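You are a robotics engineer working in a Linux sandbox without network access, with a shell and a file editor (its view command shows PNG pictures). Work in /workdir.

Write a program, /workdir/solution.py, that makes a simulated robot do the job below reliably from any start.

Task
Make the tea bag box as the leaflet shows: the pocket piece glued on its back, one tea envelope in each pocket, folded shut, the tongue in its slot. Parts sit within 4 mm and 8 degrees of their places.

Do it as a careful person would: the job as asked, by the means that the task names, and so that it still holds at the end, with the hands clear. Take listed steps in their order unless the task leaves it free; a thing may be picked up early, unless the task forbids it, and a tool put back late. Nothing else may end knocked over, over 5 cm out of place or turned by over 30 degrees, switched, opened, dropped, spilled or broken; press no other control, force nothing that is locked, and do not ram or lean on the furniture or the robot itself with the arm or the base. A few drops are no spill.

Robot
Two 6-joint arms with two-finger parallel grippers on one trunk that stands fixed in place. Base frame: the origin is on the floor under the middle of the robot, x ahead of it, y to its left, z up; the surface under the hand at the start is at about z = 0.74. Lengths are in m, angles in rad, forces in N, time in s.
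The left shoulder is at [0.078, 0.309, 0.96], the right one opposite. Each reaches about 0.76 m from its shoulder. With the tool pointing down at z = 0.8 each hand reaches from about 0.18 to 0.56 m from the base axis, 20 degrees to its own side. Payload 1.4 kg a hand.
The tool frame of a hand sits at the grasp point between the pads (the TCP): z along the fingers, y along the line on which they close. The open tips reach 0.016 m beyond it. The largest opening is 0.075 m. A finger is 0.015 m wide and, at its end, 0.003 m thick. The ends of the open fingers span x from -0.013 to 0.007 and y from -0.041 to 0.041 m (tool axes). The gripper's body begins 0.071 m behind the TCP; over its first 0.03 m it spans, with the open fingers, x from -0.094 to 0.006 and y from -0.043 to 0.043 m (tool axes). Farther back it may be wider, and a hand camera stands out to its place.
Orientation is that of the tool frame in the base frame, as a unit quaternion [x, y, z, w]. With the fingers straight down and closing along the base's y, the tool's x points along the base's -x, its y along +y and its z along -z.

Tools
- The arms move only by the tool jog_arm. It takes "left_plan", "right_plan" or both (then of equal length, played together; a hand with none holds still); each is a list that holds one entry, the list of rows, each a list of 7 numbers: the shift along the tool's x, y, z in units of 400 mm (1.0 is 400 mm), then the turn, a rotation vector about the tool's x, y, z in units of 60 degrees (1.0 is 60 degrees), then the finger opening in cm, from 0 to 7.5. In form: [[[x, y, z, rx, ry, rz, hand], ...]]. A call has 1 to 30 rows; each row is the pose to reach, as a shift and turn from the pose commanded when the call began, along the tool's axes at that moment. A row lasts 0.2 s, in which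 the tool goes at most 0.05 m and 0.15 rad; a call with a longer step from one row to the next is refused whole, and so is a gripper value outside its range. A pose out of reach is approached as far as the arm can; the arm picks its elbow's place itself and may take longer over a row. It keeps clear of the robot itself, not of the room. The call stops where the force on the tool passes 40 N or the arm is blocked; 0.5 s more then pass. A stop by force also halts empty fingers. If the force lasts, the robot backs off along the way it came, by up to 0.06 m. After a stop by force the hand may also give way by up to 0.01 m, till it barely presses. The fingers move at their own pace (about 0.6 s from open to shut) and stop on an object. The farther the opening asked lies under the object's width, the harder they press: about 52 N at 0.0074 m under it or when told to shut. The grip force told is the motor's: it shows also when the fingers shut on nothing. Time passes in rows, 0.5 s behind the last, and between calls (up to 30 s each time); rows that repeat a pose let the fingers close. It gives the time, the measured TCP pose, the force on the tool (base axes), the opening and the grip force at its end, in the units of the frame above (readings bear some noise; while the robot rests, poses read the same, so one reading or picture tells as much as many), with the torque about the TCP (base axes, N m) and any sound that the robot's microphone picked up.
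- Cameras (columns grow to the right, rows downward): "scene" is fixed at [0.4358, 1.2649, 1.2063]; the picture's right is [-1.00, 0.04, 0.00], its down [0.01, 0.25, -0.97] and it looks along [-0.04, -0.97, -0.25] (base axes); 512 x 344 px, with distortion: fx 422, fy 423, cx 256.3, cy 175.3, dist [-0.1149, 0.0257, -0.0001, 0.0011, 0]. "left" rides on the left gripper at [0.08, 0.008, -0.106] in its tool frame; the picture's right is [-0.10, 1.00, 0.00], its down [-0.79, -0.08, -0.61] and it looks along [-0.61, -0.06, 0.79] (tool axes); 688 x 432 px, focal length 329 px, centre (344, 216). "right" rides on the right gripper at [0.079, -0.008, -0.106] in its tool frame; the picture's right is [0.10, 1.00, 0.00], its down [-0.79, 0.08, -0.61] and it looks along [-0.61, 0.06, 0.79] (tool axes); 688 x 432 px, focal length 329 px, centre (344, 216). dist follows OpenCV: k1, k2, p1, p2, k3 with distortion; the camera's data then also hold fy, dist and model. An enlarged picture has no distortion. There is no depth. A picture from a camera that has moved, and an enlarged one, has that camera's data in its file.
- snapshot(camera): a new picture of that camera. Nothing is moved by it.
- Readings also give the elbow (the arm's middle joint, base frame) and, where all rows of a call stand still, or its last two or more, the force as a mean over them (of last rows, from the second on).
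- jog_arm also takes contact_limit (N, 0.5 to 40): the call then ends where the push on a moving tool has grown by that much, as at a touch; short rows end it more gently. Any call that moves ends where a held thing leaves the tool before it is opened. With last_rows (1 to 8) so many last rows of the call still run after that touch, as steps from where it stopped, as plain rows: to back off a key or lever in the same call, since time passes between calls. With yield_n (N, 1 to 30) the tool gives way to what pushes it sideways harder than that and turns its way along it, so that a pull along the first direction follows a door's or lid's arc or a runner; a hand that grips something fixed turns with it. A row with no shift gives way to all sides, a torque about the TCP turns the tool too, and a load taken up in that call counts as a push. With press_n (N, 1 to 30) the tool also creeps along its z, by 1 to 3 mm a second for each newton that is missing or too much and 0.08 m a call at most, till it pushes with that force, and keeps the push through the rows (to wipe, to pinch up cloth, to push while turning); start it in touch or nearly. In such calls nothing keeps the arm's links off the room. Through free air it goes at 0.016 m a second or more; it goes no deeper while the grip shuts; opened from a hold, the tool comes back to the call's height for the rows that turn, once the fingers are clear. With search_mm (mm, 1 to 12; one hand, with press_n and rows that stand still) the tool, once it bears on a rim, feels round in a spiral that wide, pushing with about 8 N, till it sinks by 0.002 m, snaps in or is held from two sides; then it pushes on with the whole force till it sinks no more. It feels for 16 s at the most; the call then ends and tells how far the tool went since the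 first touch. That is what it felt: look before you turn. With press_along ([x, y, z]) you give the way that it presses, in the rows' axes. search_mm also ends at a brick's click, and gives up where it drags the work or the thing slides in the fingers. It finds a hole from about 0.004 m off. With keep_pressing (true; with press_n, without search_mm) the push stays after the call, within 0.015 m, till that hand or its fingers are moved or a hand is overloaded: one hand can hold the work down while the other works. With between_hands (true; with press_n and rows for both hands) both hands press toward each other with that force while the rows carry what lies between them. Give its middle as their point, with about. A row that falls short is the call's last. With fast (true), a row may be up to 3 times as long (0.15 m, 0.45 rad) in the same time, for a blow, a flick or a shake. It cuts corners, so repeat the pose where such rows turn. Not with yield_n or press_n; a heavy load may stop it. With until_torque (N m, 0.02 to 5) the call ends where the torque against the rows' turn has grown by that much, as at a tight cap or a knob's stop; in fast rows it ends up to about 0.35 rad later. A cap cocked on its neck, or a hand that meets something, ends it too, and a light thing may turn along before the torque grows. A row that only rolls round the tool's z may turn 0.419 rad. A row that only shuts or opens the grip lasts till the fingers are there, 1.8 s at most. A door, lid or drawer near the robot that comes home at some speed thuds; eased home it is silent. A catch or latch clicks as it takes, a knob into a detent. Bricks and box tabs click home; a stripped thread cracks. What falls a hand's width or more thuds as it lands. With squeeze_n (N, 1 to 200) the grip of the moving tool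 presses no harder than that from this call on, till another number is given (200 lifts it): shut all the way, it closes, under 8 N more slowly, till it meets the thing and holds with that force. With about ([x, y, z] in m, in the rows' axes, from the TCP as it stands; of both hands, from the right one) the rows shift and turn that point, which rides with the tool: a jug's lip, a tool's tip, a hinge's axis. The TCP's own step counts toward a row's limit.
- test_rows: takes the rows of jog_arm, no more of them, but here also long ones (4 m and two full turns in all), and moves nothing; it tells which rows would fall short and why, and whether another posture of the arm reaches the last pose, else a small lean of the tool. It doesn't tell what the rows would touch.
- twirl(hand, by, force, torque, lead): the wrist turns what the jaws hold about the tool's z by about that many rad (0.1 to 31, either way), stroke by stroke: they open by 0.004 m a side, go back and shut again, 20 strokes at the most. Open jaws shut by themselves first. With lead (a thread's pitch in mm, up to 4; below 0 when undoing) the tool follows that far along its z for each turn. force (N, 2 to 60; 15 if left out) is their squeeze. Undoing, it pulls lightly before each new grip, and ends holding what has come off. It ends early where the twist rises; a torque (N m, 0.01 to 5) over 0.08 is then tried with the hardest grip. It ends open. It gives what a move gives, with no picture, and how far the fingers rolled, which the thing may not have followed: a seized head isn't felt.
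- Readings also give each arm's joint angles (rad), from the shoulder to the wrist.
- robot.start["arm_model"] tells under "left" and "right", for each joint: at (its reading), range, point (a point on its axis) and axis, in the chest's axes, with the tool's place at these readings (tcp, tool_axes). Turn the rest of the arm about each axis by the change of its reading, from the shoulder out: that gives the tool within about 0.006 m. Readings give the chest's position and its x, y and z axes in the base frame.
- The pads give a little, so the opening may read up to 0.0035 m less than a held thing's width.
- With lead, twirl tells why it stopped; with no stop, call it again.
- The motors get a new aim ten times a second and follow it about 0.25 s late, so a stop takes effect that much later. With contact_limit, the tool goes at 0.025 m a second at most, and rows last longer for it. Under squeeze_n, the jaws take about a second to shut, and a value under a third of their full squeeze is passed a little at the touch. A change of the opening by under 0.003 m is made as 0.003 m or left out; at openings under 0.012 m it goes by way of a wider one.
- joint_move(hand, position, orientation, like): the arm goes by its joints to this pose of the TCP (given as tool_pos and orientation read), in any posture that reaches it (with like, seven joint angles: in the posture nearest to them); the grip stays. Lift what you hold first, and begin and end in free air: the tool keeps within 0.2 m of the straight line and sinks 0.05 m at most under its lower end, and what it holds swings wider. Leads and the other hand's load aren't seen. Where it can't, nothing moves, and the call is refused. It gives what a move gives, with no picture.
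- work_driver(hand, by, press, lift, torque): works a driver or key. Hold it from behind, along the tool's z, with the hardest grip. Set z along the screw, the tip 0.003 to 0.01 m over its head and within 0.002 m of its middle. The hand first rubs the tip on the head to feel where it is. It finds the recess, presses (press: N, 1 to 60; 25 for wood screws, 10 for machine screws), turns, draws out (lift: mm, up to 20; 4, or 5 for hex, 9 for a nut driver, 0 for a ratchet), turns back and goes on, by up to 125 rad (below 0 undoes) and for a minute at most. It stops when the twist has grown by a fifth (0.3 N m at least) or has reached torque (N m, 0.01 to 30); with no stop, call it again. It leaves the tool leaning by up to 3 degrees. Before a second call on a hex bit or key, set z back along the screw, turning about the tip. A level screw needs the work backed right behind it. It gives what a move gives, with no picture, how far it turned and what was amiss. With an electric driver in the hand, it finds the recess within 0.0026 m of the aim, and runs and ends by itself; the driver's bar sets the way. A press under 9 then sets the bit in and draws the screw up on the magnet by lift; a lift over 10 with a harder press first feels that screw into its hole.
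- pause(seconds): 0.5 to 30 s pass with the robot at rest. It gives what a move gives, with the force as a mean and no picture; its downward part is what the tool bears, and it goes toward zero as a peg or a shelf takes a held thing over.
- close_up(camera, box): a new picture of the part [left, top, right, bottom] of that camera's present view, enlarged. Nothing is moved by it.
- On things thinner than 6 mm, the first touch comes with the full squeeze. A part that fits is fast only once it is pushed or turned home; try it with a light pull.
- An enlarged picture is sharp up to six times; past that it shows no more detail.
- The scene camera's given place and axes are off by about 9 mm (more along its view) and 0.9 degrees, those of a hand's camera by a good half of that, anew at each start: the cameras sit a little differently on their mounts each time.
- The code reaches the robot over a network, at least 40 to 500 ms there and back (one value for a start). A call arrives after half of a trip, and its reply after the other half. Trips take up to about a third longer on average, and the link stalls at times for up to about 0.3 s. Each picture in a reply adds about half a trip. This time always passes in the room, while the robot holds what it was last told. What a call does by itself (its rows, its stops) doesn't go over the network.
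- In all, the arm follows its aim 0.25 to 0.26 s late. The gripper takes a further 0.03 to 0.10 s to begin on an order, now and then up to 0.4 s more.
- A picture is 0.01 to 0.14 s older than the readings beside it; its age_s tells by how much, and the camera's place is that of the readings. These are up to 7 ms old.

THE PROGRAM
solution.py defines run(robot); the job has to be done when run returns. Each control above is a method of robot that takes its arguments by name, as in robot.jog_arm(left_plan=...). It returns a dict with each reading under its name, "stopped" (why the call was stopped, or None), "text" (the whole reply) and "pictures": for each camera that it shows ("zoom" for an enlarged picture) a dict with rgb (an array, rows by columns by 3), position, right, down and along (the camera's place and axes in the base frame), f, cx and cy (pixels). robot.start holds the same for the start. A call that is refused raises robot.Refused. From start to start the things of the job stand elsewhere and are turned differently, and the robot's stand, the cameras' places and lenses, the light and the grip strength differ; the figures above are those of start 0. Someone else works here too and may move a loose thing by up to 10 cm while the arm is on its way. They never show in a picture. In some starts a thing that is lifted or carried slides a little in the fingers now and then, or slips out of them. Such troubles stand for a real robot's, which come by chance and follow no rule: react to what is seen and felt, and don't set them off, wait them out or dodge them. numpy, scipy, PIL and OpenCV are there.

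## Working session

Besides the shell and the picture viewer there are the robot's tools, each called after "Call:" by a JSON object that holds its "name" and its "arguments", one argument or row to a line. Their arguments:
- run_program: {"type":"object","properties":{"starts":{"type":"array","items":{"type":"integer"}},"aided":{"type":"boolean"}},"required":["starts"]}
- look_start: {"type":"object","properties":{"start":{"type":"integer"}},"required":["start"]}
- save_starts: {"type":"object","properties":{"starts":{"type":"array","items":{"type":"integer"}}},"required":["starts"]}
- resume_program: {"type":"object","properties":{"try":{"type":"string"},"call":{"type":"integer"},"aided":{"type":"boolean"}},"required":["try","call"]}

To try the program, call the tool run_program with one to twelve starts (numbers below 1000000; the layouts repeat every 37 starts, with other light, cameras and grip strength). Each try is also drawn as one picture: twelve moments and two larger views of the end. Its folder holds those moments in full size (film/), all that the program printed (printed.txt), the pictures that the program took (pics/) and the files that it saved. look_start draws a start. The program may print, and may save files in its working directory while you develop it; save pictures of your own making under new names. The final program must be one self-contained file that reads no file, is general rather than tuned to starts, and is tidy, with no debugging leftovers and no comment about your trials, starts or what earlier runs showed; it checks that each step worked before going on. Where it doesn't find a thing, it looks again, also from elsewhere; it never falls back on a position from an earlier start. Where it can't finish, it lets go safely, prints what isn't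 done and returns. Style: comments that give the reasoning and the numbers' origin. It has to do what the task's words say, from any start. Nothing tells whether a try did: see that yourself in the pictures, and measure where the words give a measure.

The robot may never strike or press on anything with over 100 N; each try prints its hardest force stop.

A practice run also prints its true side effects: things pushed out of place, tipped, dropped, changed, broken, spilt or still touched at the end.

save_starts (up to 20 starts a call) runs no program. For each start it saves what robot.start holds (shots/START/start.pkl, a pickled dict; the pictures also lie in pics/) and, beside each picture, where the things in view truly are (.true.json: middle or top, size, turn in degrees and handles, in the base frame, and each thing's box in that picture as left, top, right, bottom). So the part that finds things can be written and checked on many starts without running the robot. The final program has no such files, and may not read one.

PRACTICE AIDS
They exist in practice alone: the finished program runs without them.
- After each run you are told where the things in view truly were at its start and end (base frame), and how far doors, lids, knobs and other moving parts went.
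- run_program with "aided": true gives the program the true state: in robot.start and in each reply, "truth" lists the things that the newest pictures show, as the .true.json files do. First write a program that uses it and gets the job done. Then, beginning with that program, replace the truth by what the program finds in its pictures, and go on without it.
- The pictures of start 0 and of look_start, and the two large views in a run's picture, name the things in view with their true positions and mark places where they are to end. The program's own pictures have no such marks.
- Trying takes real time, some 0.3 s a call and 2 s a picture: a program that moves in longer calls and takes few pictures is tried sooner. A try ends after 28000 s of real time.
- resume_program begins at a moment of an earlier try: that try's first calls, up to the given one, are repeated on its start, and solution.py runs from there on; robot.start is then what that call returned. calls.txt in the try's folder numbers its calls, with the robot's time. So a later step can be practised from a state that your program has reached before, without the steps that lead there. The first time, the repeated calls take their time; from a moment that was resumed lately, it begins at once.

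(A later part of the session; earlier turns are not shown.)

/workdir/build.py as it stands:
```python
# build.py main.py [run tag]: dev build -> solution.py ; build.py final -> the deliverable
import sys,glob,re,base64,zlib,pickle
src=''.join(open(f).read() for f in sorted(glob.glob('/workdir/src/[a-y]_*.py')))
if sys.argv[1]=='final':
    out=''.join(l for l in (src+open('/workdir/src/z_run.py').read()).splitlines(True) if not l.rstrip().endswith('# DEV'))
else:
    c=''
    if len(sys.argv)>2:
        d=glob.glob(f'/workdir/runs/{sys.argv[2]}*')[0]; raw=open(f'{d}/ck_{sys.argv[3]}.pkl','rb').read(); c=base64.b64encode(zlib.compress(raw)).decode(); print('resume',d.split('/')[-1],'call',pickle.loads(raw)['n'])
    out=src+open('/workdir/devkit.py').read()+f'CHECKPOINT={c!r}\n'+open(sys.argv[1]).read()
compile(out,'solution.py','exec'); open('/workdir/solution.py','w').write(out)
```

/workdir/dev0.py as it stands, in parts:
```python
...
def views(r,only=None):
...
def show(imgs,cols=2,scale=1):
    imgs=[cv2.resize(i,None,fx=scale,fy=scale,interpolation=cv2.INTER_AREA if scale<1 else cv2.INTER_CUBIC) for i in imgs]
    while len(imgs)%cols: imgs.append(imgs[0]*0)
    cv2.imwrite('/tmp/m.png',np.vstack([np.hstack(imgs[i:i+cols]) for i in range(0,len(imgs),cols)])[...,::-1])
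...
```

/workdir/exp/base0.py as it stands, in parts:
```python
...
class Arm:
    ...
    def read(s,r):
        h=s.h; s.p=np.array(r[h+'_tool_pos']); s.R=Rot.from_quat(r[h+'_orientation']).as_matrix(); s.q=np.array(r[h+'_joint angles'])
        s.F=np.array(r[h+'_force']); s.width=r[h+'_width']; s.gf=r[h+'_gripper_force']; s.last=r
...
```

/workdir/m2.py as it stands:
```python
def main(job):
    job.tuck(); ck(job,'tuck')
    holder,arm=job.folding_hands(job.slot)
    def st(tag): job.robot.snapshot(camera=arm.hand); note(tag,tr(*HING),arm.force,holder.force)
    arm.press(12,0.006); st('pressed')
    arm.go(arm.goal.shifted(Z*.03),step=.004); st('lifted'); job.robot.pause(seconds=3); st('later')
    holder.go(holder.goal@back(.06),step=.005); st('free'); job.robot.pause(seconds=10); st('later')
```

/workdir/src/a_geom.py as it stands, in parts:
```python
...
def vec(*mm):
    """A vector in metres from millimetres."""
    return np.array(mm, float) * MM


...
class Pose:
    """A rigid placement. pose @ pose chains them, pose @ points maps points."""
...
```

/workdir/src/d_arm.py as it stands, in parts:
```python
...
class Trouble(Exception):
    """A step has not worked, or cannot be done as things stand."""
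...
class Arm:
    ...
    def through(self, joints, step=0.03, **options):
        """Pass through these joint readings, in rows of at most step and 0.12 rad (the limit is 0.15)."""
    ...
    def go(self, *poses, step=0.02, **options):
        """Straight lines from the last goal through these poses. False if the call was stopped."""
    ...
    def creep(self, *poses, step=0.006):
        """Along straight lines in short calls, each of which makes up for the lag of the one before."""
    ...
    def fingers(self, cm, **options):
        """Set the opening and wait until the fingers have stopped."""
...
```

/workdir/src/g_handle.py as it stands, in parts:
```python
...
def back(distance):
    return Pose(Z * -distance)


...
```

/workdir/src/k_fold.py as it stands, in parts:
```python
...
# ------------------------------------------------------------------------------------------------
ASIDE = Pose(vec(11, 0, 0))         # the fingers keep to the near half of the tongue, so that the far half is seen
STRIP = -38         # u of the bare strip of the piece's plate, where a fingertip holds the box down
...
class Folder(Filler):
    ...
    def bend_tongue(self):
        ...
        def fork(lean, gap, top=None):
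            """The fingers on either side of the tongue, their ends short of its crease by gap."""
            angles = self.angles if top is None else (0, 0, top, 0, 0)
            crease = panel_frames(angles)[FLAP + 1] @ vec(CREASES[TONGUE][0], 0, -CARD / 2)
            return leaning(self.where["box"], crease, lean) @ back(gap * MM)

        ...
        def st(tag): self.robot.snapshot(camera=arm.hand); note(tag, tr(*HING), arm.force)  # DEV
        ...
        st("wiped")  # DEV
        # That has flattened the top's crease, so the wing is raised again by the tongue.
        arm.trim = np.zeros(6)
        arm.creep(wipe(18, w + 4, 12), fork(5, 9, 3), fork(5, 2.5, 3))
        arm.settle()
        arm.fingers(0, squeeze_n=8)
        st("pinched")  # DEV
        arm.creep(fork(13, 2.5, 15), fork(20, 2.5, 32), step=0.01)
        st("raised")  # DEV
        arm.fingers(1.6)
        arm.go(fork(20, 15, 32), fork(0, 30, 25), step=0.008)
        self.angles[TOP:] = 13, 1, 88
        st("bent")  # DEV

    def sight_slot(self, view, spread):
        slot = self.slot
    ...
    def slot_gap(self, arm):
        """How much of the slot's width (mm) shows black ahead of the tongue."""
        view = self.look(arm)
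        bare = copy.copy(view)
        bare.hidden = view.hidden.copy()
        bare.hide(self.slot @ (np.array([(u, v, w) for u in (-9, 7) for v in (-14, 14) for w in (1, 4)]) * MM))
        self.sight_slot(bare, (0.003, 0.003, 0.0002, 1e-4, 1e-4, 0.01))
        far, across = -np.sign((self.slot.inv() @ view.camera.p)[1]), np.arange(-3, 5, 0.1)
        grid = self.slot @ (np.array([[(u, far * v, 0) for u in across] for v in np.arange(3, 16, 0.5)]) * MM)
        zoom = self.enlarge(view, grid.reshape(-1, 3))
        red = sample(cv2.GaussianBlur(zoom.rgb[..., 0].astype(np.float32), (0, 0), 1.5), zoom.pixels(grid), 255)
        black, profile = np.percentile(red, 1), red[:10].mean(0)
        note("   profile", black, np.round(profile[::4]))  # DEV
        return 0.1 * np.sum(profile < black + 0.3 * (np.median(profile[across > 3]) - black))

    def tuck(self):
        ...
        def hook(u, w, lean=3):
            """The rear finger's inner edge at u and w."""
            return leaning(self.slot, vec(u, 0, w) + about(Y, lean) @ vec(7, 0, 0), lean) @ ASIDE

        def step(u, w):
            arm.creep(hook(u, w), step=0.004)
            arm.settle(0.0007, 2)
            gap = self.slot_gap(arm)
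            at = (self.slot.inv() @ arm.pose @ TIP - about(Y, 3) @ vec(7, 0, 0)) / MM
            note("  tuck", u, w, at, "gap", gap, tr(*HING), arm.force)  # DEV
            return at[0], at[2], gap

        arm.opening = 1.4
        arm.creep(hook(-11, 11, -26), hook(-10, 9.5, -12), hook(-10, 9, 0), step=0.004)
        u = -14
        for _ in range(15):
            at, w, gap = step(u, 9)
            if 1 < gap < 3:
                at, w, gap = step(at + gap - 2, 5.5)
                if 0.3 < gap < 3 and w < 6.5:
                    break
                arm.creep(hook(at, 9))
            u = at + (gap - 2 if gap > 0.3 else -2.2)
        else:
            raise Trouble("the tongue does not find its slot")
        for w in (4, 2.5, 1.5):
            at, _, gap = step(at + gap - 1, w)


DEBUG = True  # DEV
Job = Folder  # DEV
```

View /tmp/m.png

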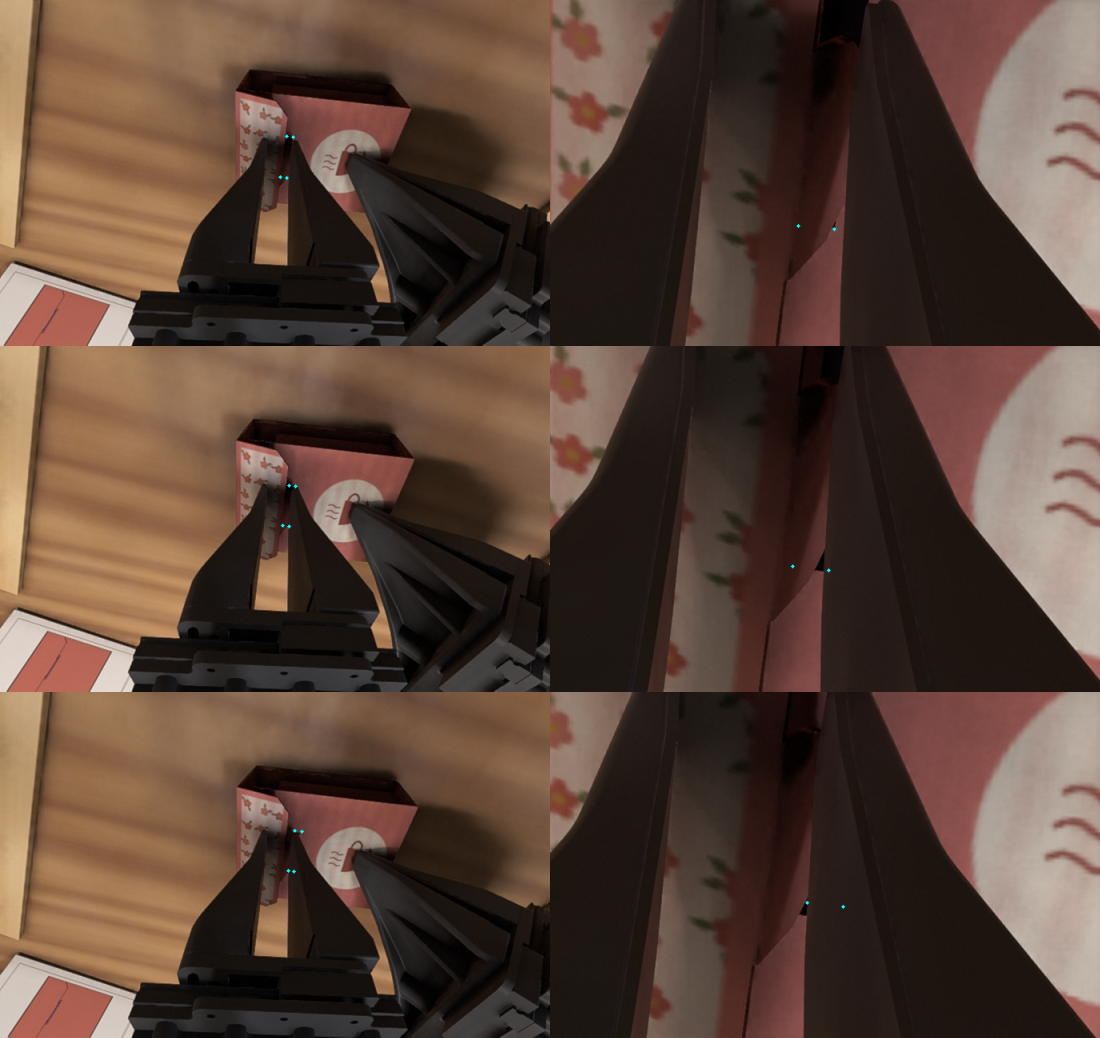

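```bash
cd /workdir; python3 - <<'E'
p='src/k_fold.py'; s=open(p).read()
s=s.replace('ASIDE = Pose(vec(11, 0, 0))         # the fingers keep to the near half of the tongue, so that the far half is seen','ASIDE = Pose(vec(-11, 0, 0))        # the fingers keep to the far half of the tongue, so that the near half is seen')
s=s.replace('far, across = -np.sign(','side, across = np.sign(').replace('(u, far * v, 0)','(u, side * v, 0)').replace('np.arange(3, 16, 0.5)','np.arange(2, 16, 0.5)')
open(p,'w').write(s)
E
python3 build.py m2.py 062_start0 over
```

```text
resume 062_start0 call 946
```

Call:
{"name": "resume_program", "arguments": {
  "try": "062_start0",
  "call": 946,
  "aided": true
}}

```text
start 0: the program ran to its end; ended at 1205 s after 78 calls; force stops 0; side effects: cozy front is still touched; picture: runs/065_start0/film.png
truly, at the start (base frame, m): tea bag box middle [0.435, 0.03, 0.741], turned 63.0 degrees; pleated pocket piece middle [0.379, 0.334, 0.792], turned -93.0 degrees; tea envelope middle [0.486, -0.25, 0.782], turned -110.0 degrees; tea envelope middle [0.318, -0.187, 0.782], turned -110.0 degrees; tea envelope middle [0.402, -0.218, 0.782], turned -110.0 degrees; sachet board middle [0.402, -0.218, 0.753], turned -110.0 degrees; tea bag box bottom middle [0.493, 0.001, 0.741], turned to 0.0 degrees (shut 90.0, open 0.0); tea bag box top middle [0.376, 0.06, 0.741], turned to 0.0 degrees (shut 90.0, open 0.0); craft glue middle [0.521, 0.326, 0.814], turned -93.0 degrees; glue board middle [0.436, 0.331, 0.765], turned -93.0 degrees; tea bag box front middle [0.549, -0.028, 0.741], turned to 0.0 degrees (shut 90.0, open 0.0); tea bag box flap middle [0.345, 0.075, 0.741], turned to 0.0 degrees (shut 90.0, open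 0.0); tea bag box tongue middle [0.327, 0.084, 0.741], turned to 0.0 degrees (shut 90.0, open 0.0); tea towel middle [0.576, 0.567, 0.761], its own corners [[0.457, 0.638, 0.747], [0.457, 0.482, 0.759], [0.693, 0.496, 0.747], [0.693, 0.637, 0.747]], 32% lying open; linen tray middle [0.575, 0.565, 0.76], turned -90.0 degrees; leaflet middle [0.764, -0.067, 0.873], turned -110.0 degrees
truly, at the end (base frame, m): tea bag box middle [0.336, 0.061, 0.741], turned -171.0 degrees; pleated pocket piece middle [0.336, 0.061, 0.759], turned -171.0 degrees; tea envelope middle [0.333, 0.07, 0.763], turned -171.0 degrees; tea bag box tongue middle [0.344, 0.006, 0.801], turned to 62.5 degrees (shut 90.0, open 0.0); tea bag box front middle [0.334, 0.072, 0.793], turned to 82.1 degrees (shut 90.0, open 0.0); tea bag box flap middle [0.345, -0.003, 0.786], turned to 56.6 degrees (shut 90.0, open 0.0); tea bag box top middle [0.344, 0.004, 0.757], turned to 52.6 degrees (shut 90.0, open 0.0); tea bag box bottom middle [0.328, 0.11, 0.759], turned to 78.9 degrees (shut 90.0, open 0.0); glue board middle [0.436, 0.331, 0.765], turned -93.0 degrees; sachet board middle [0.402, -0.218, 0.753], turned -110.0 degrees; craft glue middle [0.521, 0.326, 0.814], turned -94.0 degrees; leaflet middle [0.764, -0.067, 0.873], turned -110.0 degrees
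truly, parts that move: tea bag box bottom turns from 90 (shut) to 0 (open) degrees: 0 at the start, 0 to 91.5 on the way, 78.9 at the end; tea bag box top turns from 90 (shut) to 0 (open) degrees: 0 at the start, 0 to 91.4 on the way, 52.6 at the end; tea bag box front turns from 90 (shut) to 0 (open) degrees: 0 at the start, 0 to 89.3 on the way, 82.1 at the end; tea bag box flap turns from 90 (shut) to 0 (open) degrees: 0 at the start, 0 to 96.6 on the way, 56.6 at the end; tea bag box tongue turns from 90 (shut) to 0 (open) degrees: 0 at the start, 0 to 77.8 on the way, 62.5 at the end
```

```bash
cd /workdir; ./o "" 200 | grep -v ' hover \| held \|  slot ' | sed 's/box=[^ ]* *[^ ]* *[^ ]*//; s/bottom=[0-9.]*//; s/front=[0-9.]*//' | head -40
```

```text
/workdir/runs/065_start0
#969 t1145    profile 2.129 [ 99. 92. 94. 98. 99. 100. 100. 100. 100. 101. 101. 102. 85. 54. 91. 96. 99. 99. 99. 98.]
#969 t1145   tuck -14 9 [-14.17 -10.97 9.52] gap 0.0  tongue=76.6 flap=75.5   top=85.4 [0.6 0.9 1.1]
#975 t1150    profile 1.3895 [ 96. 98. 98. 98. 99. 99. 100. 98. 10. 2. 2. 3. 3. 72. 106. 106. 107. 106. 105. 105.]
#975 t1150   tuck -16.3744 9 [-16.22 -9.98 8.43] gap 1.9  tongue=76.6 flap=81.6   top=82.7 [2.7 2.9 0.9]
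#981 t1155    profile 2.767 [118. 118. 119. 118. 36. 3. 4. 4. 4. 3. 3. 4. 4. 64. 124. 124. 123. 121. 121. 120.]
#981 t1155   tuck -16.3226 5.5 [-19.74 -11.1 5.29] gap 3.6  tongue=54.8 flap=92.2   top=76.8 [1.9 1.7 2.9]
#988 t1161    profile 2.6038 [131. 133. 134. 133. 130. 128. 128. 121. 107. 45. 3. 4. 4. 64. 119. 121. 120. 118. 117. 116.]
#988 t1161   tuck -18.1389 9 [-16.27 -11.43 10.36] gap 1.4  tongue=73.5 flap=74.0   top=82.8 [-0.9 -1.8 1.5]
#994 t1165    profile 1.1415 [106. 108. 110. 109. 111. 112. 111. 109. 101. 84. 13. 2. 3. 69. 128. 129. 128. 126. 126. 125.]
#994 t1165   tuck -16.8716 5.5 [-15.36 -11.19 4.54] gap 1.2  tongue=58.7 flap=92.2   top=81.4 [-0.6 -2.1 0.5]
#998 t1168    profile 1.4927 [100. 102. 103. 106. 107. 108. 108. 107. 101. 87. 72. 7. 2. 58. 122. 125. 124. 123. 122. 122.]
#998 t1168   tuck -15.1578 4 [-15.18 -11.23 4.01] gap 0.9  tongue=55.5 flap=93.0   top=81.4 [1.2 0.3 1.9]
#1003 t1172    profile 1.0378 [114. 116. 117. 118. 118. 119. 119. 121. 122. 124. 122. 109. 67. 49. 132. 136. 135. 134. 133. 132.]
#1003 t1172   tuck -15.2784 2.5 [-15.24 -11.72 2.74] gap 0.1  tongue=37.8 flap=96.2   top=81.3 [-1.6 -2.6 2.3]
#1010 t1178    profile 0.8982 [106. 108. 109. 111. 111. 111. 113. 113. 114. 115. 115. 107. 72. 40. 121. 128. 128. 126. 126. 125.]
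#1010 t1178   tuck -16.144 1.5 [-15.05 -11.36 2.38] gap 0.0  tongue=36.7 flap=96.4   top=81.4 [2.2 2.5 6.8]
#1010 t1178 == checkpoint tuck
#1016 t1183 pressed  tongue=35.9 flap=96.6   top=81.5 [ 2.7 3.1 15.8] [-1.5 4.5 8.1]
#1018 t1186 lifted   tongue=62.5  flap=56.6 top=52.6 [-0.5 -1.1 -0.1] [-1.5 4.5 8.1]
#1020 t1190 later    tongue=62.5 flap=56.6 top=52.6 [-0.5 -1.1 -0.1] [-1.5 4.5 8.1]
#1022 t1194 free  tongue=62.5  flap=56.6 top=52.6  [-0.5 -1.1 -0.1] [ 0.7 -0.4 -0.8]
#1024 t1204 later  tongue=62.5  flap=56.6 top=52.6  [-0.5 -1.1 -0.1] [ 0.7 -0.4 -0.8]
#1024 t1204 end cpu 1.6863
```

```bash
cd /workdir; python3 - <<'E'
p='src/k_fold.py'; s=open(p).read()
s=s.replace('''        for w in (4, 2.5, 1.5):
            at, _, gap = step(at + gap - 1, w)
''','''        # The tip is in. The finger's friction takes the flap forward until the tongue stands upright.
        for u, w in ((-12, 5.5), (-10, 5), (-8.5, 4), (-8.5, 2.5)):
            step(u, w)
''').replace('step(at + gap - 2, 5.5)','step(at + gap - 1.3, 5.5)')
s=s.replace('''        st("raised")  # DEV
        arm.fingers(1.6)
        arm.go(fork(20, 15, 32), fork(0, 30, 25), step=0.008)
''','''        st("raised")  # DEV
        # The crease's friction keeps the tongue on the side it came from, so it is bent in again as the wing goes back.
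        arm.creep(fork(22, 2.5, 12), step=0.01)
        st("lowered")  # DEV
        arm.fingers(1.6)
        arm.go(fork(22, 15, 12), fork(0, 30, 25), step=0.008)
''')
open(p,'w').write(s)
E
python3 build.py m2.py 062_start0 over
```

```text
resume 062_start0 call 946
```

Call:
{"name": "resume_program", "arguments": {
  "try": "062_start0",
  "call": 946,
  "aided": true
}}

```text
start 0: the program ran to its end; ended at 1197 s after 69 calls; force stops 0; side effects: cozy front is still touched; picture: runs/066_start0/film.png
truly, at the start (base frame, m): tea bag box middle [0.435, 0.03, 0.741], turned 63.0 degrees; pleated pocket piece middle [0.379, 0.334, 0.792], turned -93.0 degrees; tea envelope middle [0.486, -0.25, 0.782], turned -110.0 degrees; tea envelope middle [0.318, -0.187, 0.782], turned -110.0 degrees; tea envelope middle [0.402, -0.218, 0.782], turned -110.0 degrees; sachet board middle [0.402, -0.218, 0.753], turned -110.0 degrees; tea bag box bottom middle [0.493, 0.001, 0.741], turned to 0.0 degrees (shut 90.0, open 0.0); tea bag box top middle [0.376, 0.06, 0.741], turned to 0.0 degrees (shut 90.0, open 0.0); craft glue middle [0.521, 0.326, 0.814], turned -93.0 degrees; glue board middle [0.436, 0.331, 0.765], turned -93.0 degrees; tea bag box front middle [0.549, -0.028, 0.741], turned to 0.0 degrees (shut 90.0, open 0.0); tea bag box flap middle [0.345, 0.075, 0.741], turned to 0.0 degrees (shut 90.0, open 0.0); tea bag box tongue middle [0.327, 0.084, 0.741], turned to 0.0 degrees (shut 90.0, open 0.0); tea towel middle [0.576, 0.567, 0.761], its own corners [[0.457, 0.638, 0.747], [0.457, 0.482, 0.759], [0.693, 0.496, 0.747], [0.693, 0.637, 0.747]], 32% lying open; linen tray middle [0.575, 0.565, 0.76], turned -90.0 degrees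; leaflet middle [0.764, -0.067, 0.873], turned -110.0 degrees
truly, at the end (base frame, m): tea bag box middle [0.335, 0.062, 0.741], turned -171.0 degrees; pleated pocket piece middle [0.335, 0.062, 0.759], turned -171.0 degrees; tea envelope middle [0.332, 0.07, 0.763], turned -171.0 degrees; tea bag box front middle [0.333, 0.07, 0.789], turned to 84.1 degrees (shut 90.0, open 0.0); tea bag box tongue middle [0.343, 0.006, 0.803], turned to 42.4 degrees (shut 90.0, open 0.0); tea bag box flap middle [0.345, -0.003, 0.786], turned to 57.1 degrees (shut 90.0, open 0.0); tea bag box top middle [0.344, 0.004, 0.757], turned to 52.6 degrees (shut 90.0, open 0.0); tea bag box bottom middle [0.327, 0.11, 0.76], turned to 81.4 degrees (shut 90.0, open 0.0); glue board middle [0.436, 0.331, 0.765], turned -93.0 degrees; craft glue middle [0.521, 0.326, 0.814], turned -94.0 degrees; sachet board middle [0.402, -0.218, 0.753], turned -110.0 degrees; leaflet middle [0.764, -0.067, 0.873], turned -110.0 degrees
truly, parts that move: tea bag box bottom turns from 90 (shut) to 0 (open) degrees: 0 at the start, 0 to 91.5 on the way, 81.4 at the end; tea bag box top turns from 90 (shut) to 0 (open) degrees: 0 at the start, 0 to 91.4 on the way, 52.6 at the end; tea bag box front turns from 90 (shut) to 0 (open) degrees: 0 at the start, 0 to 89.3 on the way, 84.1 at the end; tea bag box flap turns from 90 (shut) to 0 (open) degrees: 0 at the start, 0 to 99.6 on the way, 57.1 at the end; tea bag box tongue turns from 90 (shut) to 0 (open) degrees: 0 at the start, 0 to 97.3 on the way, 42.4 at the end
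```

```bash
cd /workdir; ./o "" 200 | grep -v ' hover \| held \|  slot \|profile' | sed 's/box=[^ ]* *[^ ]* *[^ ]*//; s/bottom=[0-9.]*//; s/front=[0-9.]*//' | head -40
```

```text
/workdir/runs/066_start0
#967 t1143   tuck -14 9 [-13.03 -11.72 8.77] gap 0.0  tongue=76.6 flap=77.3   top=86.2 [-1.1 -1.4 2. ]
#973 t1148   tuck -15.2323 9 [-15.78 -10.31 7.81] gap 1.9  tongue=76.6 flap=83.0   top=83.0 [ 1.3 1.9 -0.2]
#979 t1153   tuck -15.1782 5.5 [-14.75 -10.65 6.13] gap 1.2  tongue=72.2 flap=86.7   top=83.6 [-0.9 -0.5 1.2]
#985 t1158   tuck -12 5.5 [-12.86 -11.34 5.89] gap 0.0  tongue=72.9 flap=82.5   top=86.3 [-1.8 -3.1 2.9]
#991 t1162   tuck -10 5 [-12.56 -11.25 5.53] gap 0.0  tongue=75.3 flap=81.8   top=86.8 [-1.4 -3.8 3.8]
#998 t1168   tuck -8.5 4 [ -9.18 -11.16 5.57] gap 0.0  tongue=97.2 flap=75.5   top=91.4 [ 0. -3.2 8.7]
#1005 t1174   tuck -8.5 2.5 [-15.43 -10.86 0.94] gap 0.0  tongue=17.0 flap=99.6   top=79.4 [ 4. -0.3 12.1]
#1005 t1174 == checkpoint tuck
#1007 t1176 pressed  tongue=16.6 flap=99.6   top=79.4 [ 5.1 -0.4 14.9] [-1.5 4.5 8.1]
#1009 t1178 lifted    tongue=42.4 flap=57.1 top=52.6 [-0.3 -1.3 0. ] [-1.5 4.5 8.1]
#1011 t1182 later    tongue=42.4 flap=57.1 top=52.6 [-0.3 -1.3 0. ] [-1.5 4.5 8.1]
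#1013 t1186 free   tongue=42.4 flap=57.1 top=52.6  [-0.3 -1.3 0. ] [ 0.8 -0.2 -1.9]
#1015 t1197 later   tongue=42.4 flap=57.1 top=52.6  [-0.3 -1.3 0. ] [ 0.8 -0.2 -1.9]
#1015 t1197 end cpu 1.7294
```

```bash
cd /workdir; python3 - <<'E'
p='src/k_fold.py'; s=open(p).read()
i=s.index('        u = -14\n'); j=s.index('DEBUG = True')
s=s[:i]+'''        u = -15
        for _ in range(15):
            at, w, gap = step(u, 9)
            if 1 < gap < 3:
                at, w, gap = step(at + gap - 1.6, 6.5)
                if 0.3 < gap < 3:
                    break
                arm.creep(hook(at, 9))
            u = at + (gap - 2 if gap > 0.3 else -2.2)
        else:
            raise Trouble("the tongue does not find its slot")
        for _ in range(3):
            at, w, gap = step(at + 0.5, 4)
            if w < 4.6:
                break
        # The tip is through. The finger's friction takes the flap forward until the tongue stands upright.
        for u, w in ((-12, 3.7), (-10, 3.2), (-9, 2.5)):
            step(u, w)


'''+s[j:]
open(p,'w').write(s)
E
python3 build.py m2.py 062_start0 over
```

```text
resume 062_start0 call 946
```

Call:
{"name": "resume_program", "arguments": {
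  "try": "062_start0",
  "call": 946,
  "aided": true
}}

```text
start 0: the program ran to its end; ended at 1201 s after 72 calls; force stops 0; side effects: none; picture: runs/067_start0/film.png
truly, at the start (base frame, m): tea bag box middle [0.435, 0.03, 0.741], turned 63.0 degrees; pleated pocket piece middle [0.379, 0.334, 0.792], turned -93.0 degrees; tea envelope middle [0.486, -0.25, 0.782], turned -110.0 degrees; tea envelope middle [0.318, -0.187, 0.782], turned -110.0 degrees; tea envelope middle [0.402, -0.218, 0.782], turned -110.0 degrees; sachet board middle [0.402, -0.218, 0.753], turned -110.0 degrees; tea bag box bottom middle [0.493, 0.001, 0.741], turned to 0.0 degrees (shut 90.0, open 0.0); tea bag box top middle [0.376, 0.06, 0.741], turned to 0.0 degrees (shut 90.0, open 0.0); craft glue middle [0.521, 0.326, 0.814], turned -93.0 degrees; glue board middle [0.436, 0.331, 0.765], turned -93.0 degrees; tea bag box front middle [0.549, -0.028, 0.741], turned to 0.0 degrees (shut 90.0, open 0.0); tea bag box flap middle [0.345, 0.075, 0.741], turned to 0.0 degrees (shut 90.0, open 0.0); tea bag box tongue middle [0.327, 0.084, 0.741], turned to 0.0 degrees (shut 90.0, open 0.0); tea towel middle [0.576, 0.567, 0.761], its own corners [[0.457, 0.638, 0.747], [0.457, 0.482, 0.759], [0.693, 0.496, 0.747], [0.693, 0.637, 0.747]], 32% lying open; linen tray middle [0.575, 0.565, 0.76], turned -90.0 degrees; leaflet middle [0.764, -0.067, 0.873], turned -110.0 degrees
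truly, at the end (base frame, m): tea bag box middle [0.334, 0.063, 0.741], turned -172.0 degrees; pleated pocket piece middle [0.335, 0.063, 0.759], turned -172.0 degrees; tea envelope middle [0.332, 0.072, 0.763], turned -172.0 degrees; tea bag box flap middle [0.339, 0.031, 0.78], turned to 94.6 degrees (shut 90.0, open 0.0); tea bag box tongue middle [0.337, 0.047, 0.775], turned to 71.8 degrees (shut 90.0, open 0.0); tea bag box front middle [0.334, 0.064, 0.778], turned to 89.3 degrees (shut 90.0, open 0.0); tea bag box top middle [0.341, 0.017, 0.761], turned to 87.7 degrees (shut 90.0, open 0.0); tea bag box bottom middle [0.328, 0.108, 0.76], turned to 91.4 degrees (shut 90.0, open 0.0); glue board middle [0.436, 0.331, 0.765], turned -93.0 degrees; craft glue middle [0.521, 0.326, 0.814], turned -94.0 degrees; sachet board middle [0.402, -0.218, 0.753], turned -110.0 degrees; leaflet middle [0.764, -0.067, 0.873], turned -110.0 degrees
truly, parts that move: tea bag box bottom turns from 90 (shut) to 0 (open) degrees: 0 at the start, 0 to 91.5 on the way, 91.4 at the end; tea bag box top turns from 90 (shut) to 0 (open) degrees: 0 at the start, 0 to 91.4 on the way, 87.7 at the end; tea bag box front turns from 90 (shut) to 0 (open) degrees: 0 at the start, 0 to 89.3 on the way, 89.3 at the end; tea bag box flap turns from 90 (shut) to 0 (open) degrees: 0 at the start, 0 to 94.6 on the way, 94.6 at the end; tea bag box tongue turns from 90 (shut) to 0 (open) degrees: 0 at the start, 0 to 76.6 on the way, 71.8 at the end
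```

```bash
cd /workdir; cat > tk <<'E'
#!/bin/bash
./o "$1" 200 | grep -v ' hover \| held \|  slot \|profile' | python3 -c "
import sys,re,numpy as np
for l in sys.stdin:
    d={k:float(v) for k,v in re.findall(r'(top|flap|tongue|bottom|front)=(-?[0-9.]+)',l)}; e=''
    if len(d)==5 and d['top']>60 and d['flap']>50:
        D=lambda a:np.array([-np.cos(np.radians(a)),np.sin(np.radians(a))]); F=lambda a:D(a)*(-1,1)
        c=np.array([-46,-.75])+40*D(d['top'])+30*D(d['top']+d['flap']); t=c+9*D(d['top']+d['flap']+d['tongue'])
        s=np.array([46,-.75])+38*F(d['bottom'])+61.6*F(d['bottom']+d['front'])+(0,.75); e=' crease %s tip %s'%(np.round(c-s,1),np.round(t-s,1))
    print(re.sub(r'box=\S+ +\S+ +\S+|bottom=\S+|front=\S+','',l.rstrip())+e)"
E
chmod +x tk; ./tk | head -40
```

```text
/workdir/runs/067_start0
#967 t1144   tuck -15 9 [-15.27 -11.5 9.35] gap 1.2  tongue=76.6 flap=77.0   top=83.8 [-2.4 -3.1 0.4] crease [-5.4 11.8] tip [-0.6  4.2]
#973 t1148   tuck -15.6697 6.5 [-15.74 -11.2 4.97] gap 0.9  tongue=57.1 flap=92.9   top=81.8 [3.3 3. 0.1] crease [-5.2  4.5] tip [ 0.3 -2.6]
#979 t1153   tuck -15.2384 4 [-15.03 -11.19 4.75] gap 1.3  tongue=65.9 flap=91.3   top=82.7 [-0.1 0.3 1. ] crease [-4.7  4.9] tip [-0.1 -2.9]
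#986 t1159   tuck -14.5343 4 [-14.15 -11.11 3.17] gap 1.0  tongue=57.7 flap=94.0   top=83.5 [1.4 0.9 1.6] crease [-4.   3.2] tip [ 1.2 -4.2]
#987 t1161    !! ['heard: click']
#991 t1163   tuck -12 3.7 [-12.3 -11.2 2.94] gap 1.2  tongue=71.8 flap=93.2   top=86.4 [1.3 2.5 0.4] crease [-1.9  2.3] tip [ 0.9 -6.3]
#996 t1167   tuck -10 3.2 [ -9.36 -11.34 3.66] gap 1.2  tongue=71.8 flap=93.2   top=86.4 [-1.8 -1.9 0.3] crease [-1.9  2.3] tip [ 0.9 -6.3]
#1001 t1171   tuck -9 2.5 [ -8.82 -10.88 1.91] gap 1.3  tongue=71.8 flap=94.5   top=86.9 [2.7 2.6 1.1] crease [-1.6  1.2] tip [ 1.  -7.4]
#1001 t1171 == checkpoint tuck
#1010 t1179 pressed  tongue=71.8 flap=94.6   top=87.8 [ 2.2 1.9 15.3] [-1.5 4.5 8.1] crease [-1.   0.7] tip [ 1.4 -7.9]
#1012 t1182 lifted    flap=94.6 tongue=71.8 top=87.7 [-0.4 0.5 -0.9] [-1.5 4.5 8.1] crease [-1.1  0.8] tip [ 1.4 -7.9]
#1014 t1186 later    flap=94.6 tongue=71.8 top=87.7 [-0.4 0.5 -0.9] [-1.5 4.5 8.1] crease [-1.1  0.8] tip [ 1.4 -7.9]
#1016 t1190 free  flap=94.6 tongue=71.8  top=87.7  [-0.4 0.5 -0.9] [-0.6 -0.3 -1.3] crease [-1.1  0.8] tip [ 1.4 -7.9]
#1018 t1200 later  flap=94.6 tongue=71.8  top=87.7  [-0.4 0.5 -0.9] [-0.6 -0.3 -1.3] crease [-1.1  0.8] tip [ 1.4 -7.9]
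#1018 t1200 end cpu 1.6794
```

```bash
cd /workdir
cp -r src /workdir/src_ctx9_a
for d in runs/*; do echo $(basename $d) $(stat -c %y $d/film.png | cut -c9-19) $(wc -l < $d/calls.txt) $(ls $d/pics | grep -c png); done | awk '{print}' | tail -50 | column -c 200; du -sh runs; df -h /workdir | tail -1; nproc; tail -5 runs/062_start0/calls.txt | cut -c1-200
```

```text
1.1G	runs
/dev/vda        252G  2.6G   79G   4% /
2
942 1122.6 s snapshot
943 1123.5 s jog_arm
944 1123.7 s snapshot
945 1124.7 s jog_arm
946 1124.9 s snapshotbash: column: command not found
bash: runs/003_start0/calls.txt: No such file or directory
ls: cannot access 'runs/016_start0/pics': No such file or directory
```

View /workdir/runs/067_start0/film.png

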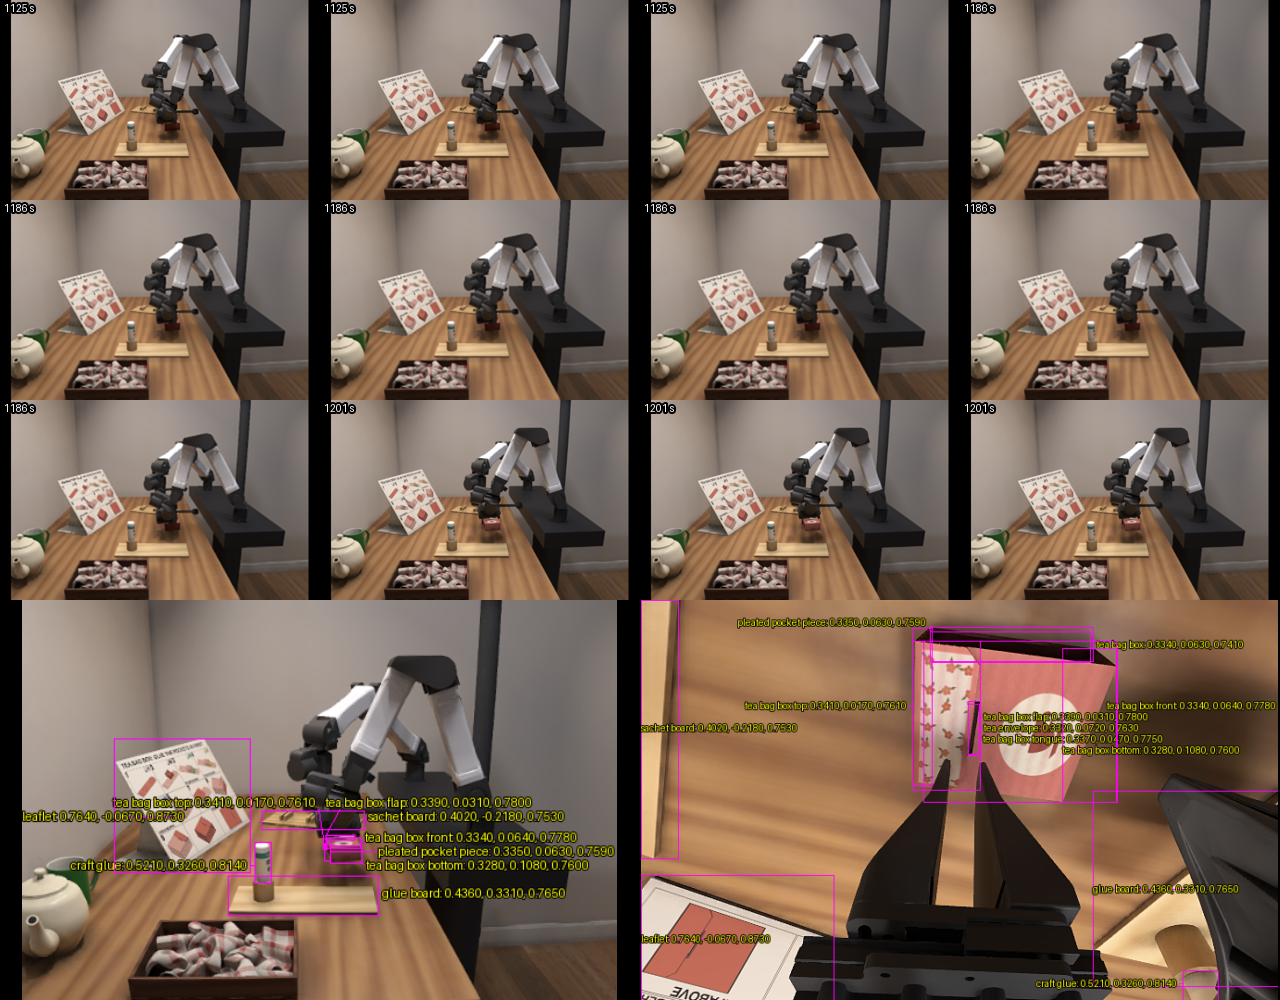

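```bash
cd /workdir; for d in runs/*; do [ -f $d/calls.txt ] && echo -n "$(basename $d|sed 's/_start/_/') $(stat -c %y $d/film.png | cut -c9-16) $(wc -l < $d/calls.txt) $(ls $d/pics 2>/dev/null| grep -c png) | "; done | fold -w 220; echo; sed -n 1,200p t31.py
```

```text
002_0 01 00:00 3 6 | 004_0 01 00:00 3 4 | 005_0 01 00:00 22 20 | 007_0 01 00:00 12 12 | 008_0 01 00:00 75 22 | 009_0 01 00:00 30 16 | 010_0 01 00:00 29 14 | 011_0 01 00:00 52 7 | 012_0 01 00:00 54 7 | 013_0 01 00:00 81 7
 | 014_0 01 00:00 89 7 | 015_0 01 00:00 102 6 | 016_0 01 00:00 88 0 | 017_0 01 00:00 128 17 | 018_0 01 00:00 127 13 | 019_0 01 00:00 46 24 | 019_9 01 00:00 56 29 | 020_0 01 00:00 50 27 | 020_9 01 00:00 58 31 | 021_0 01 0
0:00 175 89 | 021_9 01 00:00 182 93 | 022_0 01 00:00 331 94 | 022_9 01 00:00 354 103 | 023_0 01 00:00 304 35 | 023_3 01 00:00 337 41 | 023_9 01 00:00 322 38 | 024_0 01 00:00 250 1 | 025_0 01 00:00 174 32 | 026_0 01 00:00
 287 46 | 027_0 01 00:00 338 53 | 027_9 01 00:00 233 48 | 028_9 01 00:00 407 30 | 029_0 01 00:00 685 55 | 030_0 01 00:00 763 14 | 031_0 01 00:00 958 46 | 032_0 01 00:00 1098 40 | 033_0 01 00:00 1103 42 | 034_0 01 00:00 1
043 12 | 035_0 01 00:00 1120 16 | 036_0 01 00:00 1091 17 | 037_0 01 00:00 1067 16 | 038_0 01 00:00 1053 11 | 039_0 01 00:00 1060 9 | 040_0 01 00:00 1066 12 | 041_0 01 00:00 1069 20 | 042_0 01 00:00 997 15 | 043_0 01 00:0
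0 1072 8 | 044_0 01 00:00 1164 18 | 045_0 01 00:00 337 15 | 046_0 01 00:00 361 10 | 047_0 01 00:00 664 41 | 048_0 01 00:00 886 75 | 049_0 01 00:00 1062 48 | 050_0 01 00:00 1010 43 | 051_0 01 00:00 979 29 | 052_0 01 00:00
 411 17 | 053_0 01 00:00 438 1 | 054_0 01 00:00 383 43 | 055_0 01 00:00 276 2 | 056_0 01 00:00 382 27 | 057_0 01 00:00 420 31 | 058_0 01 00:00 439 70 | 059_17 01 00:00 337 90 | 059_7 01 00:00 122 36 | 060_7 01 00:00 331 
49 | 061_7 01 00:00 538 75 | 062_0 01 00:00 946 108 | 063_0 01 00:00 1030 17 | 064_0 01 00:00 1056 31 | 065_0 01 00:00 1024 22 | 066_0 01 00:00 1015 20 | 067_0 01 00:00 1018 20 | 
exec(open('dev0.py').read())
for s in range(20):
    try: job=fake(s)
    except KeyError as e: print(s,'missing',e); continue
    p=job.where['piece']; a=job.left
    print('%2d'%s,p.p[:2],'%4.0f'%heading(-p.R[:,2]),' '.join('%3.0f'%(10*np.clip(job.grip_ease(a,'piece',p,upright_grip(k),('glue board',)),-1,2)) for k in(45,35,25,20,15,10,5,0)),'| yellow',job.where['yellow'].p[:2],
      ' '.join('%3.0f'%(10*np.clip(max(job.grip_ease(job.right,n,job.where[n],g,("rack", "bars -90", "bars 0", "bars 90")) for g in RACK_GRIPS),-1,2)) for n in ORDER))
```

```bash
cd /workdir; ./o 061 170 | grep -v ' hover \| held ' | head -50; cat > t34.py <<'E'
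exec(open('dev0.py').read())
V=views('061_start7'); print([(n,round(v.zoom,1)) for n,v in V.items()][:24])
ks=list(V)[:3]; show([V[k].rgb for k in ks],2,.9)
E
python3 t34.py
```

```text
/workdir/runs/061_start7
#326 t476   blank 0.8854 [ 0.06 0.15 -0.09]
#331 t480   blank 0.9293 [-0.27 0.11 0.1 ]
#332 t480 DROP grip u 10.6266 ([-4.4  0.2  5.7] mm, [-0.1 -0.5  0.3] deg) [-4.8 -4.95] shift [2.05 2.15]
#336 t485   shut on piece 0.0674 9.0 [0.2 0.2 1.3]
#341 t489   gauge [0.86 0.67] [-0.29 -0.09 0.71] [ 0.23 -0.42 0.11]
#351 t499   blank 0.9703 [-0.29 -1.6 -0.15]
#358 t508   blank 0.9592 [-4.13 0.12 -0.6 ]
#363 t511   blank 0.9515 [2.53 0.27 0.39]
#364 t511 DROP grip u 9.2965 ([ 4.7 -0.3  7.3] mm, [-0.3  0.6  0.2] deg) [4.15 4.2 ] shift [-0.65 -1.1 ]
#368 t517   shut on piece 0.0676 8.4 [ 0.5 -1.5 3. ]
#373 t521   gauge [0.86 0.65] [-0.32 0.05 0.76] [ 0.15 -0.49 0.14]
#383 t532   blank 0.9574 [-3.16 -0.06 -1.52]
#392 t542   blank 1.0 [-0.4 0. -0.05]
#397 t546   blank 0.9688 [-0.03 0.04 0.04]
#398 t546 DROP grip u 8.348 ([0.4 0.  8.3] mm, [-0.1  0.2  0.1] deg) [0.1 0.2] shift [1.65 1.35]
#402 t552   shut on piece 0.0679 7.9 [-0.3 0.6 0.5]
#407 t556   gauge [0.83 0.61] [-0.3 0.09 0.82] [ 0.33 -0.53 0.12]
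#419 t569   blank 0.9818 [ 4.93 -0.46 0.05]
#426 t578   blank 0.9912 [ 0.94 0.2 -0.2 ]
#431 t581   blank 0.9826 [-0.37 -0.09 0.05]
#432 t581 DROP grip u 3.7382 ([-1.3 -1.4  5. ] mm, [-0.1 -0.1  0.1] deg) [-3.4 -2.95] shift [1.2 0.95]
#435 t586   shut on piece 0.0676 8.8 [-0.3 0.1 0.5]
#441 t591   gauge [0.94 0.63] [-0.03 -0.26 0.11] [ 0.47 -0.11 0.14]
#450 t600   blank 0.9839 [-0.69 -1.2 -0.31]
#459 t611   blank 0.9845 [-0.15 0.33 1.01]
#464 t614   blank 0.9922 [ 0.05 -0.04 -0.02]
#465 t614 DROP grip u 5.4638 ([ 1.9 -1.4  0.3] mm, [-0.3 -0.3 -0.1] deg) [1.65 1.9 ] shift [0.75 0.45]
#468 t619   shut on piece 0.0674 8.6 [ 1.6 -2.4 1.2]
#473 t624   gauge [0.91 0.6 ] [-0.02 -0.35 0.23] [ 0.65 -0.14 0.21]
#485 t636   blank 1.0 [-0.26 -1.7 -0.76]
#493 t646   blank 0.9746 [ 0.2 -0.03 0.12]
#498 t650   blank 0.976 [-0.41 0.62 0.99]
#499 t650 DROP grip u 1.0762 ([0.1 0.1 1.4] mm, [-0.4 -0.3  0.4] deg) [ 0.1 -0. ] shift [1.2 1. ]
#502 t654   shut on piece 0.0676 8.6 [ 1.6 -2.5 2.1]
#507 t658   gauge [0.93 0.58] [ 0.05 -0.13 0.03] [ 0.26 -0.1 0.07]
#517 t669   blank 0.9735 [0.35 0.41 0.13]
#525 t678   blank 0.9906 [ 0.46 -0.26 -0.11]
#530 t682   blank 0.9746 [-0.53 0.15 0.6 ]
#531 t682 DROP grip u -1.1579 ([-1.1 -0.9  3.2] mm, [-0.5  0.1  0.1] deg) [-0.5 -0.25] shift [-0.15 -0.85]
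#538 t691 PIECE OFFSET 0.74 cam [ -79.33 -125.98 142.78] u -0.75 yaw 0.2865 [9.8 3.75]
#538 t691 end cpu 7.4254
[(325, 1), (326, 5.0), (327, 2.1), (330, 1), (331, 5.0), (332, 2.3), (340, 1), (341, 2.8), (346, 1), (350, 1), (351, 5.1), (357, 1), (358, 5.1), (359, 2.3), (362, 1), (363, 5.2), (364, 2.4), (372, 1), (373, 2.8), (378, 1), (382, 1), (383, 5.1), (391, 1), (392, 5.1)]
```

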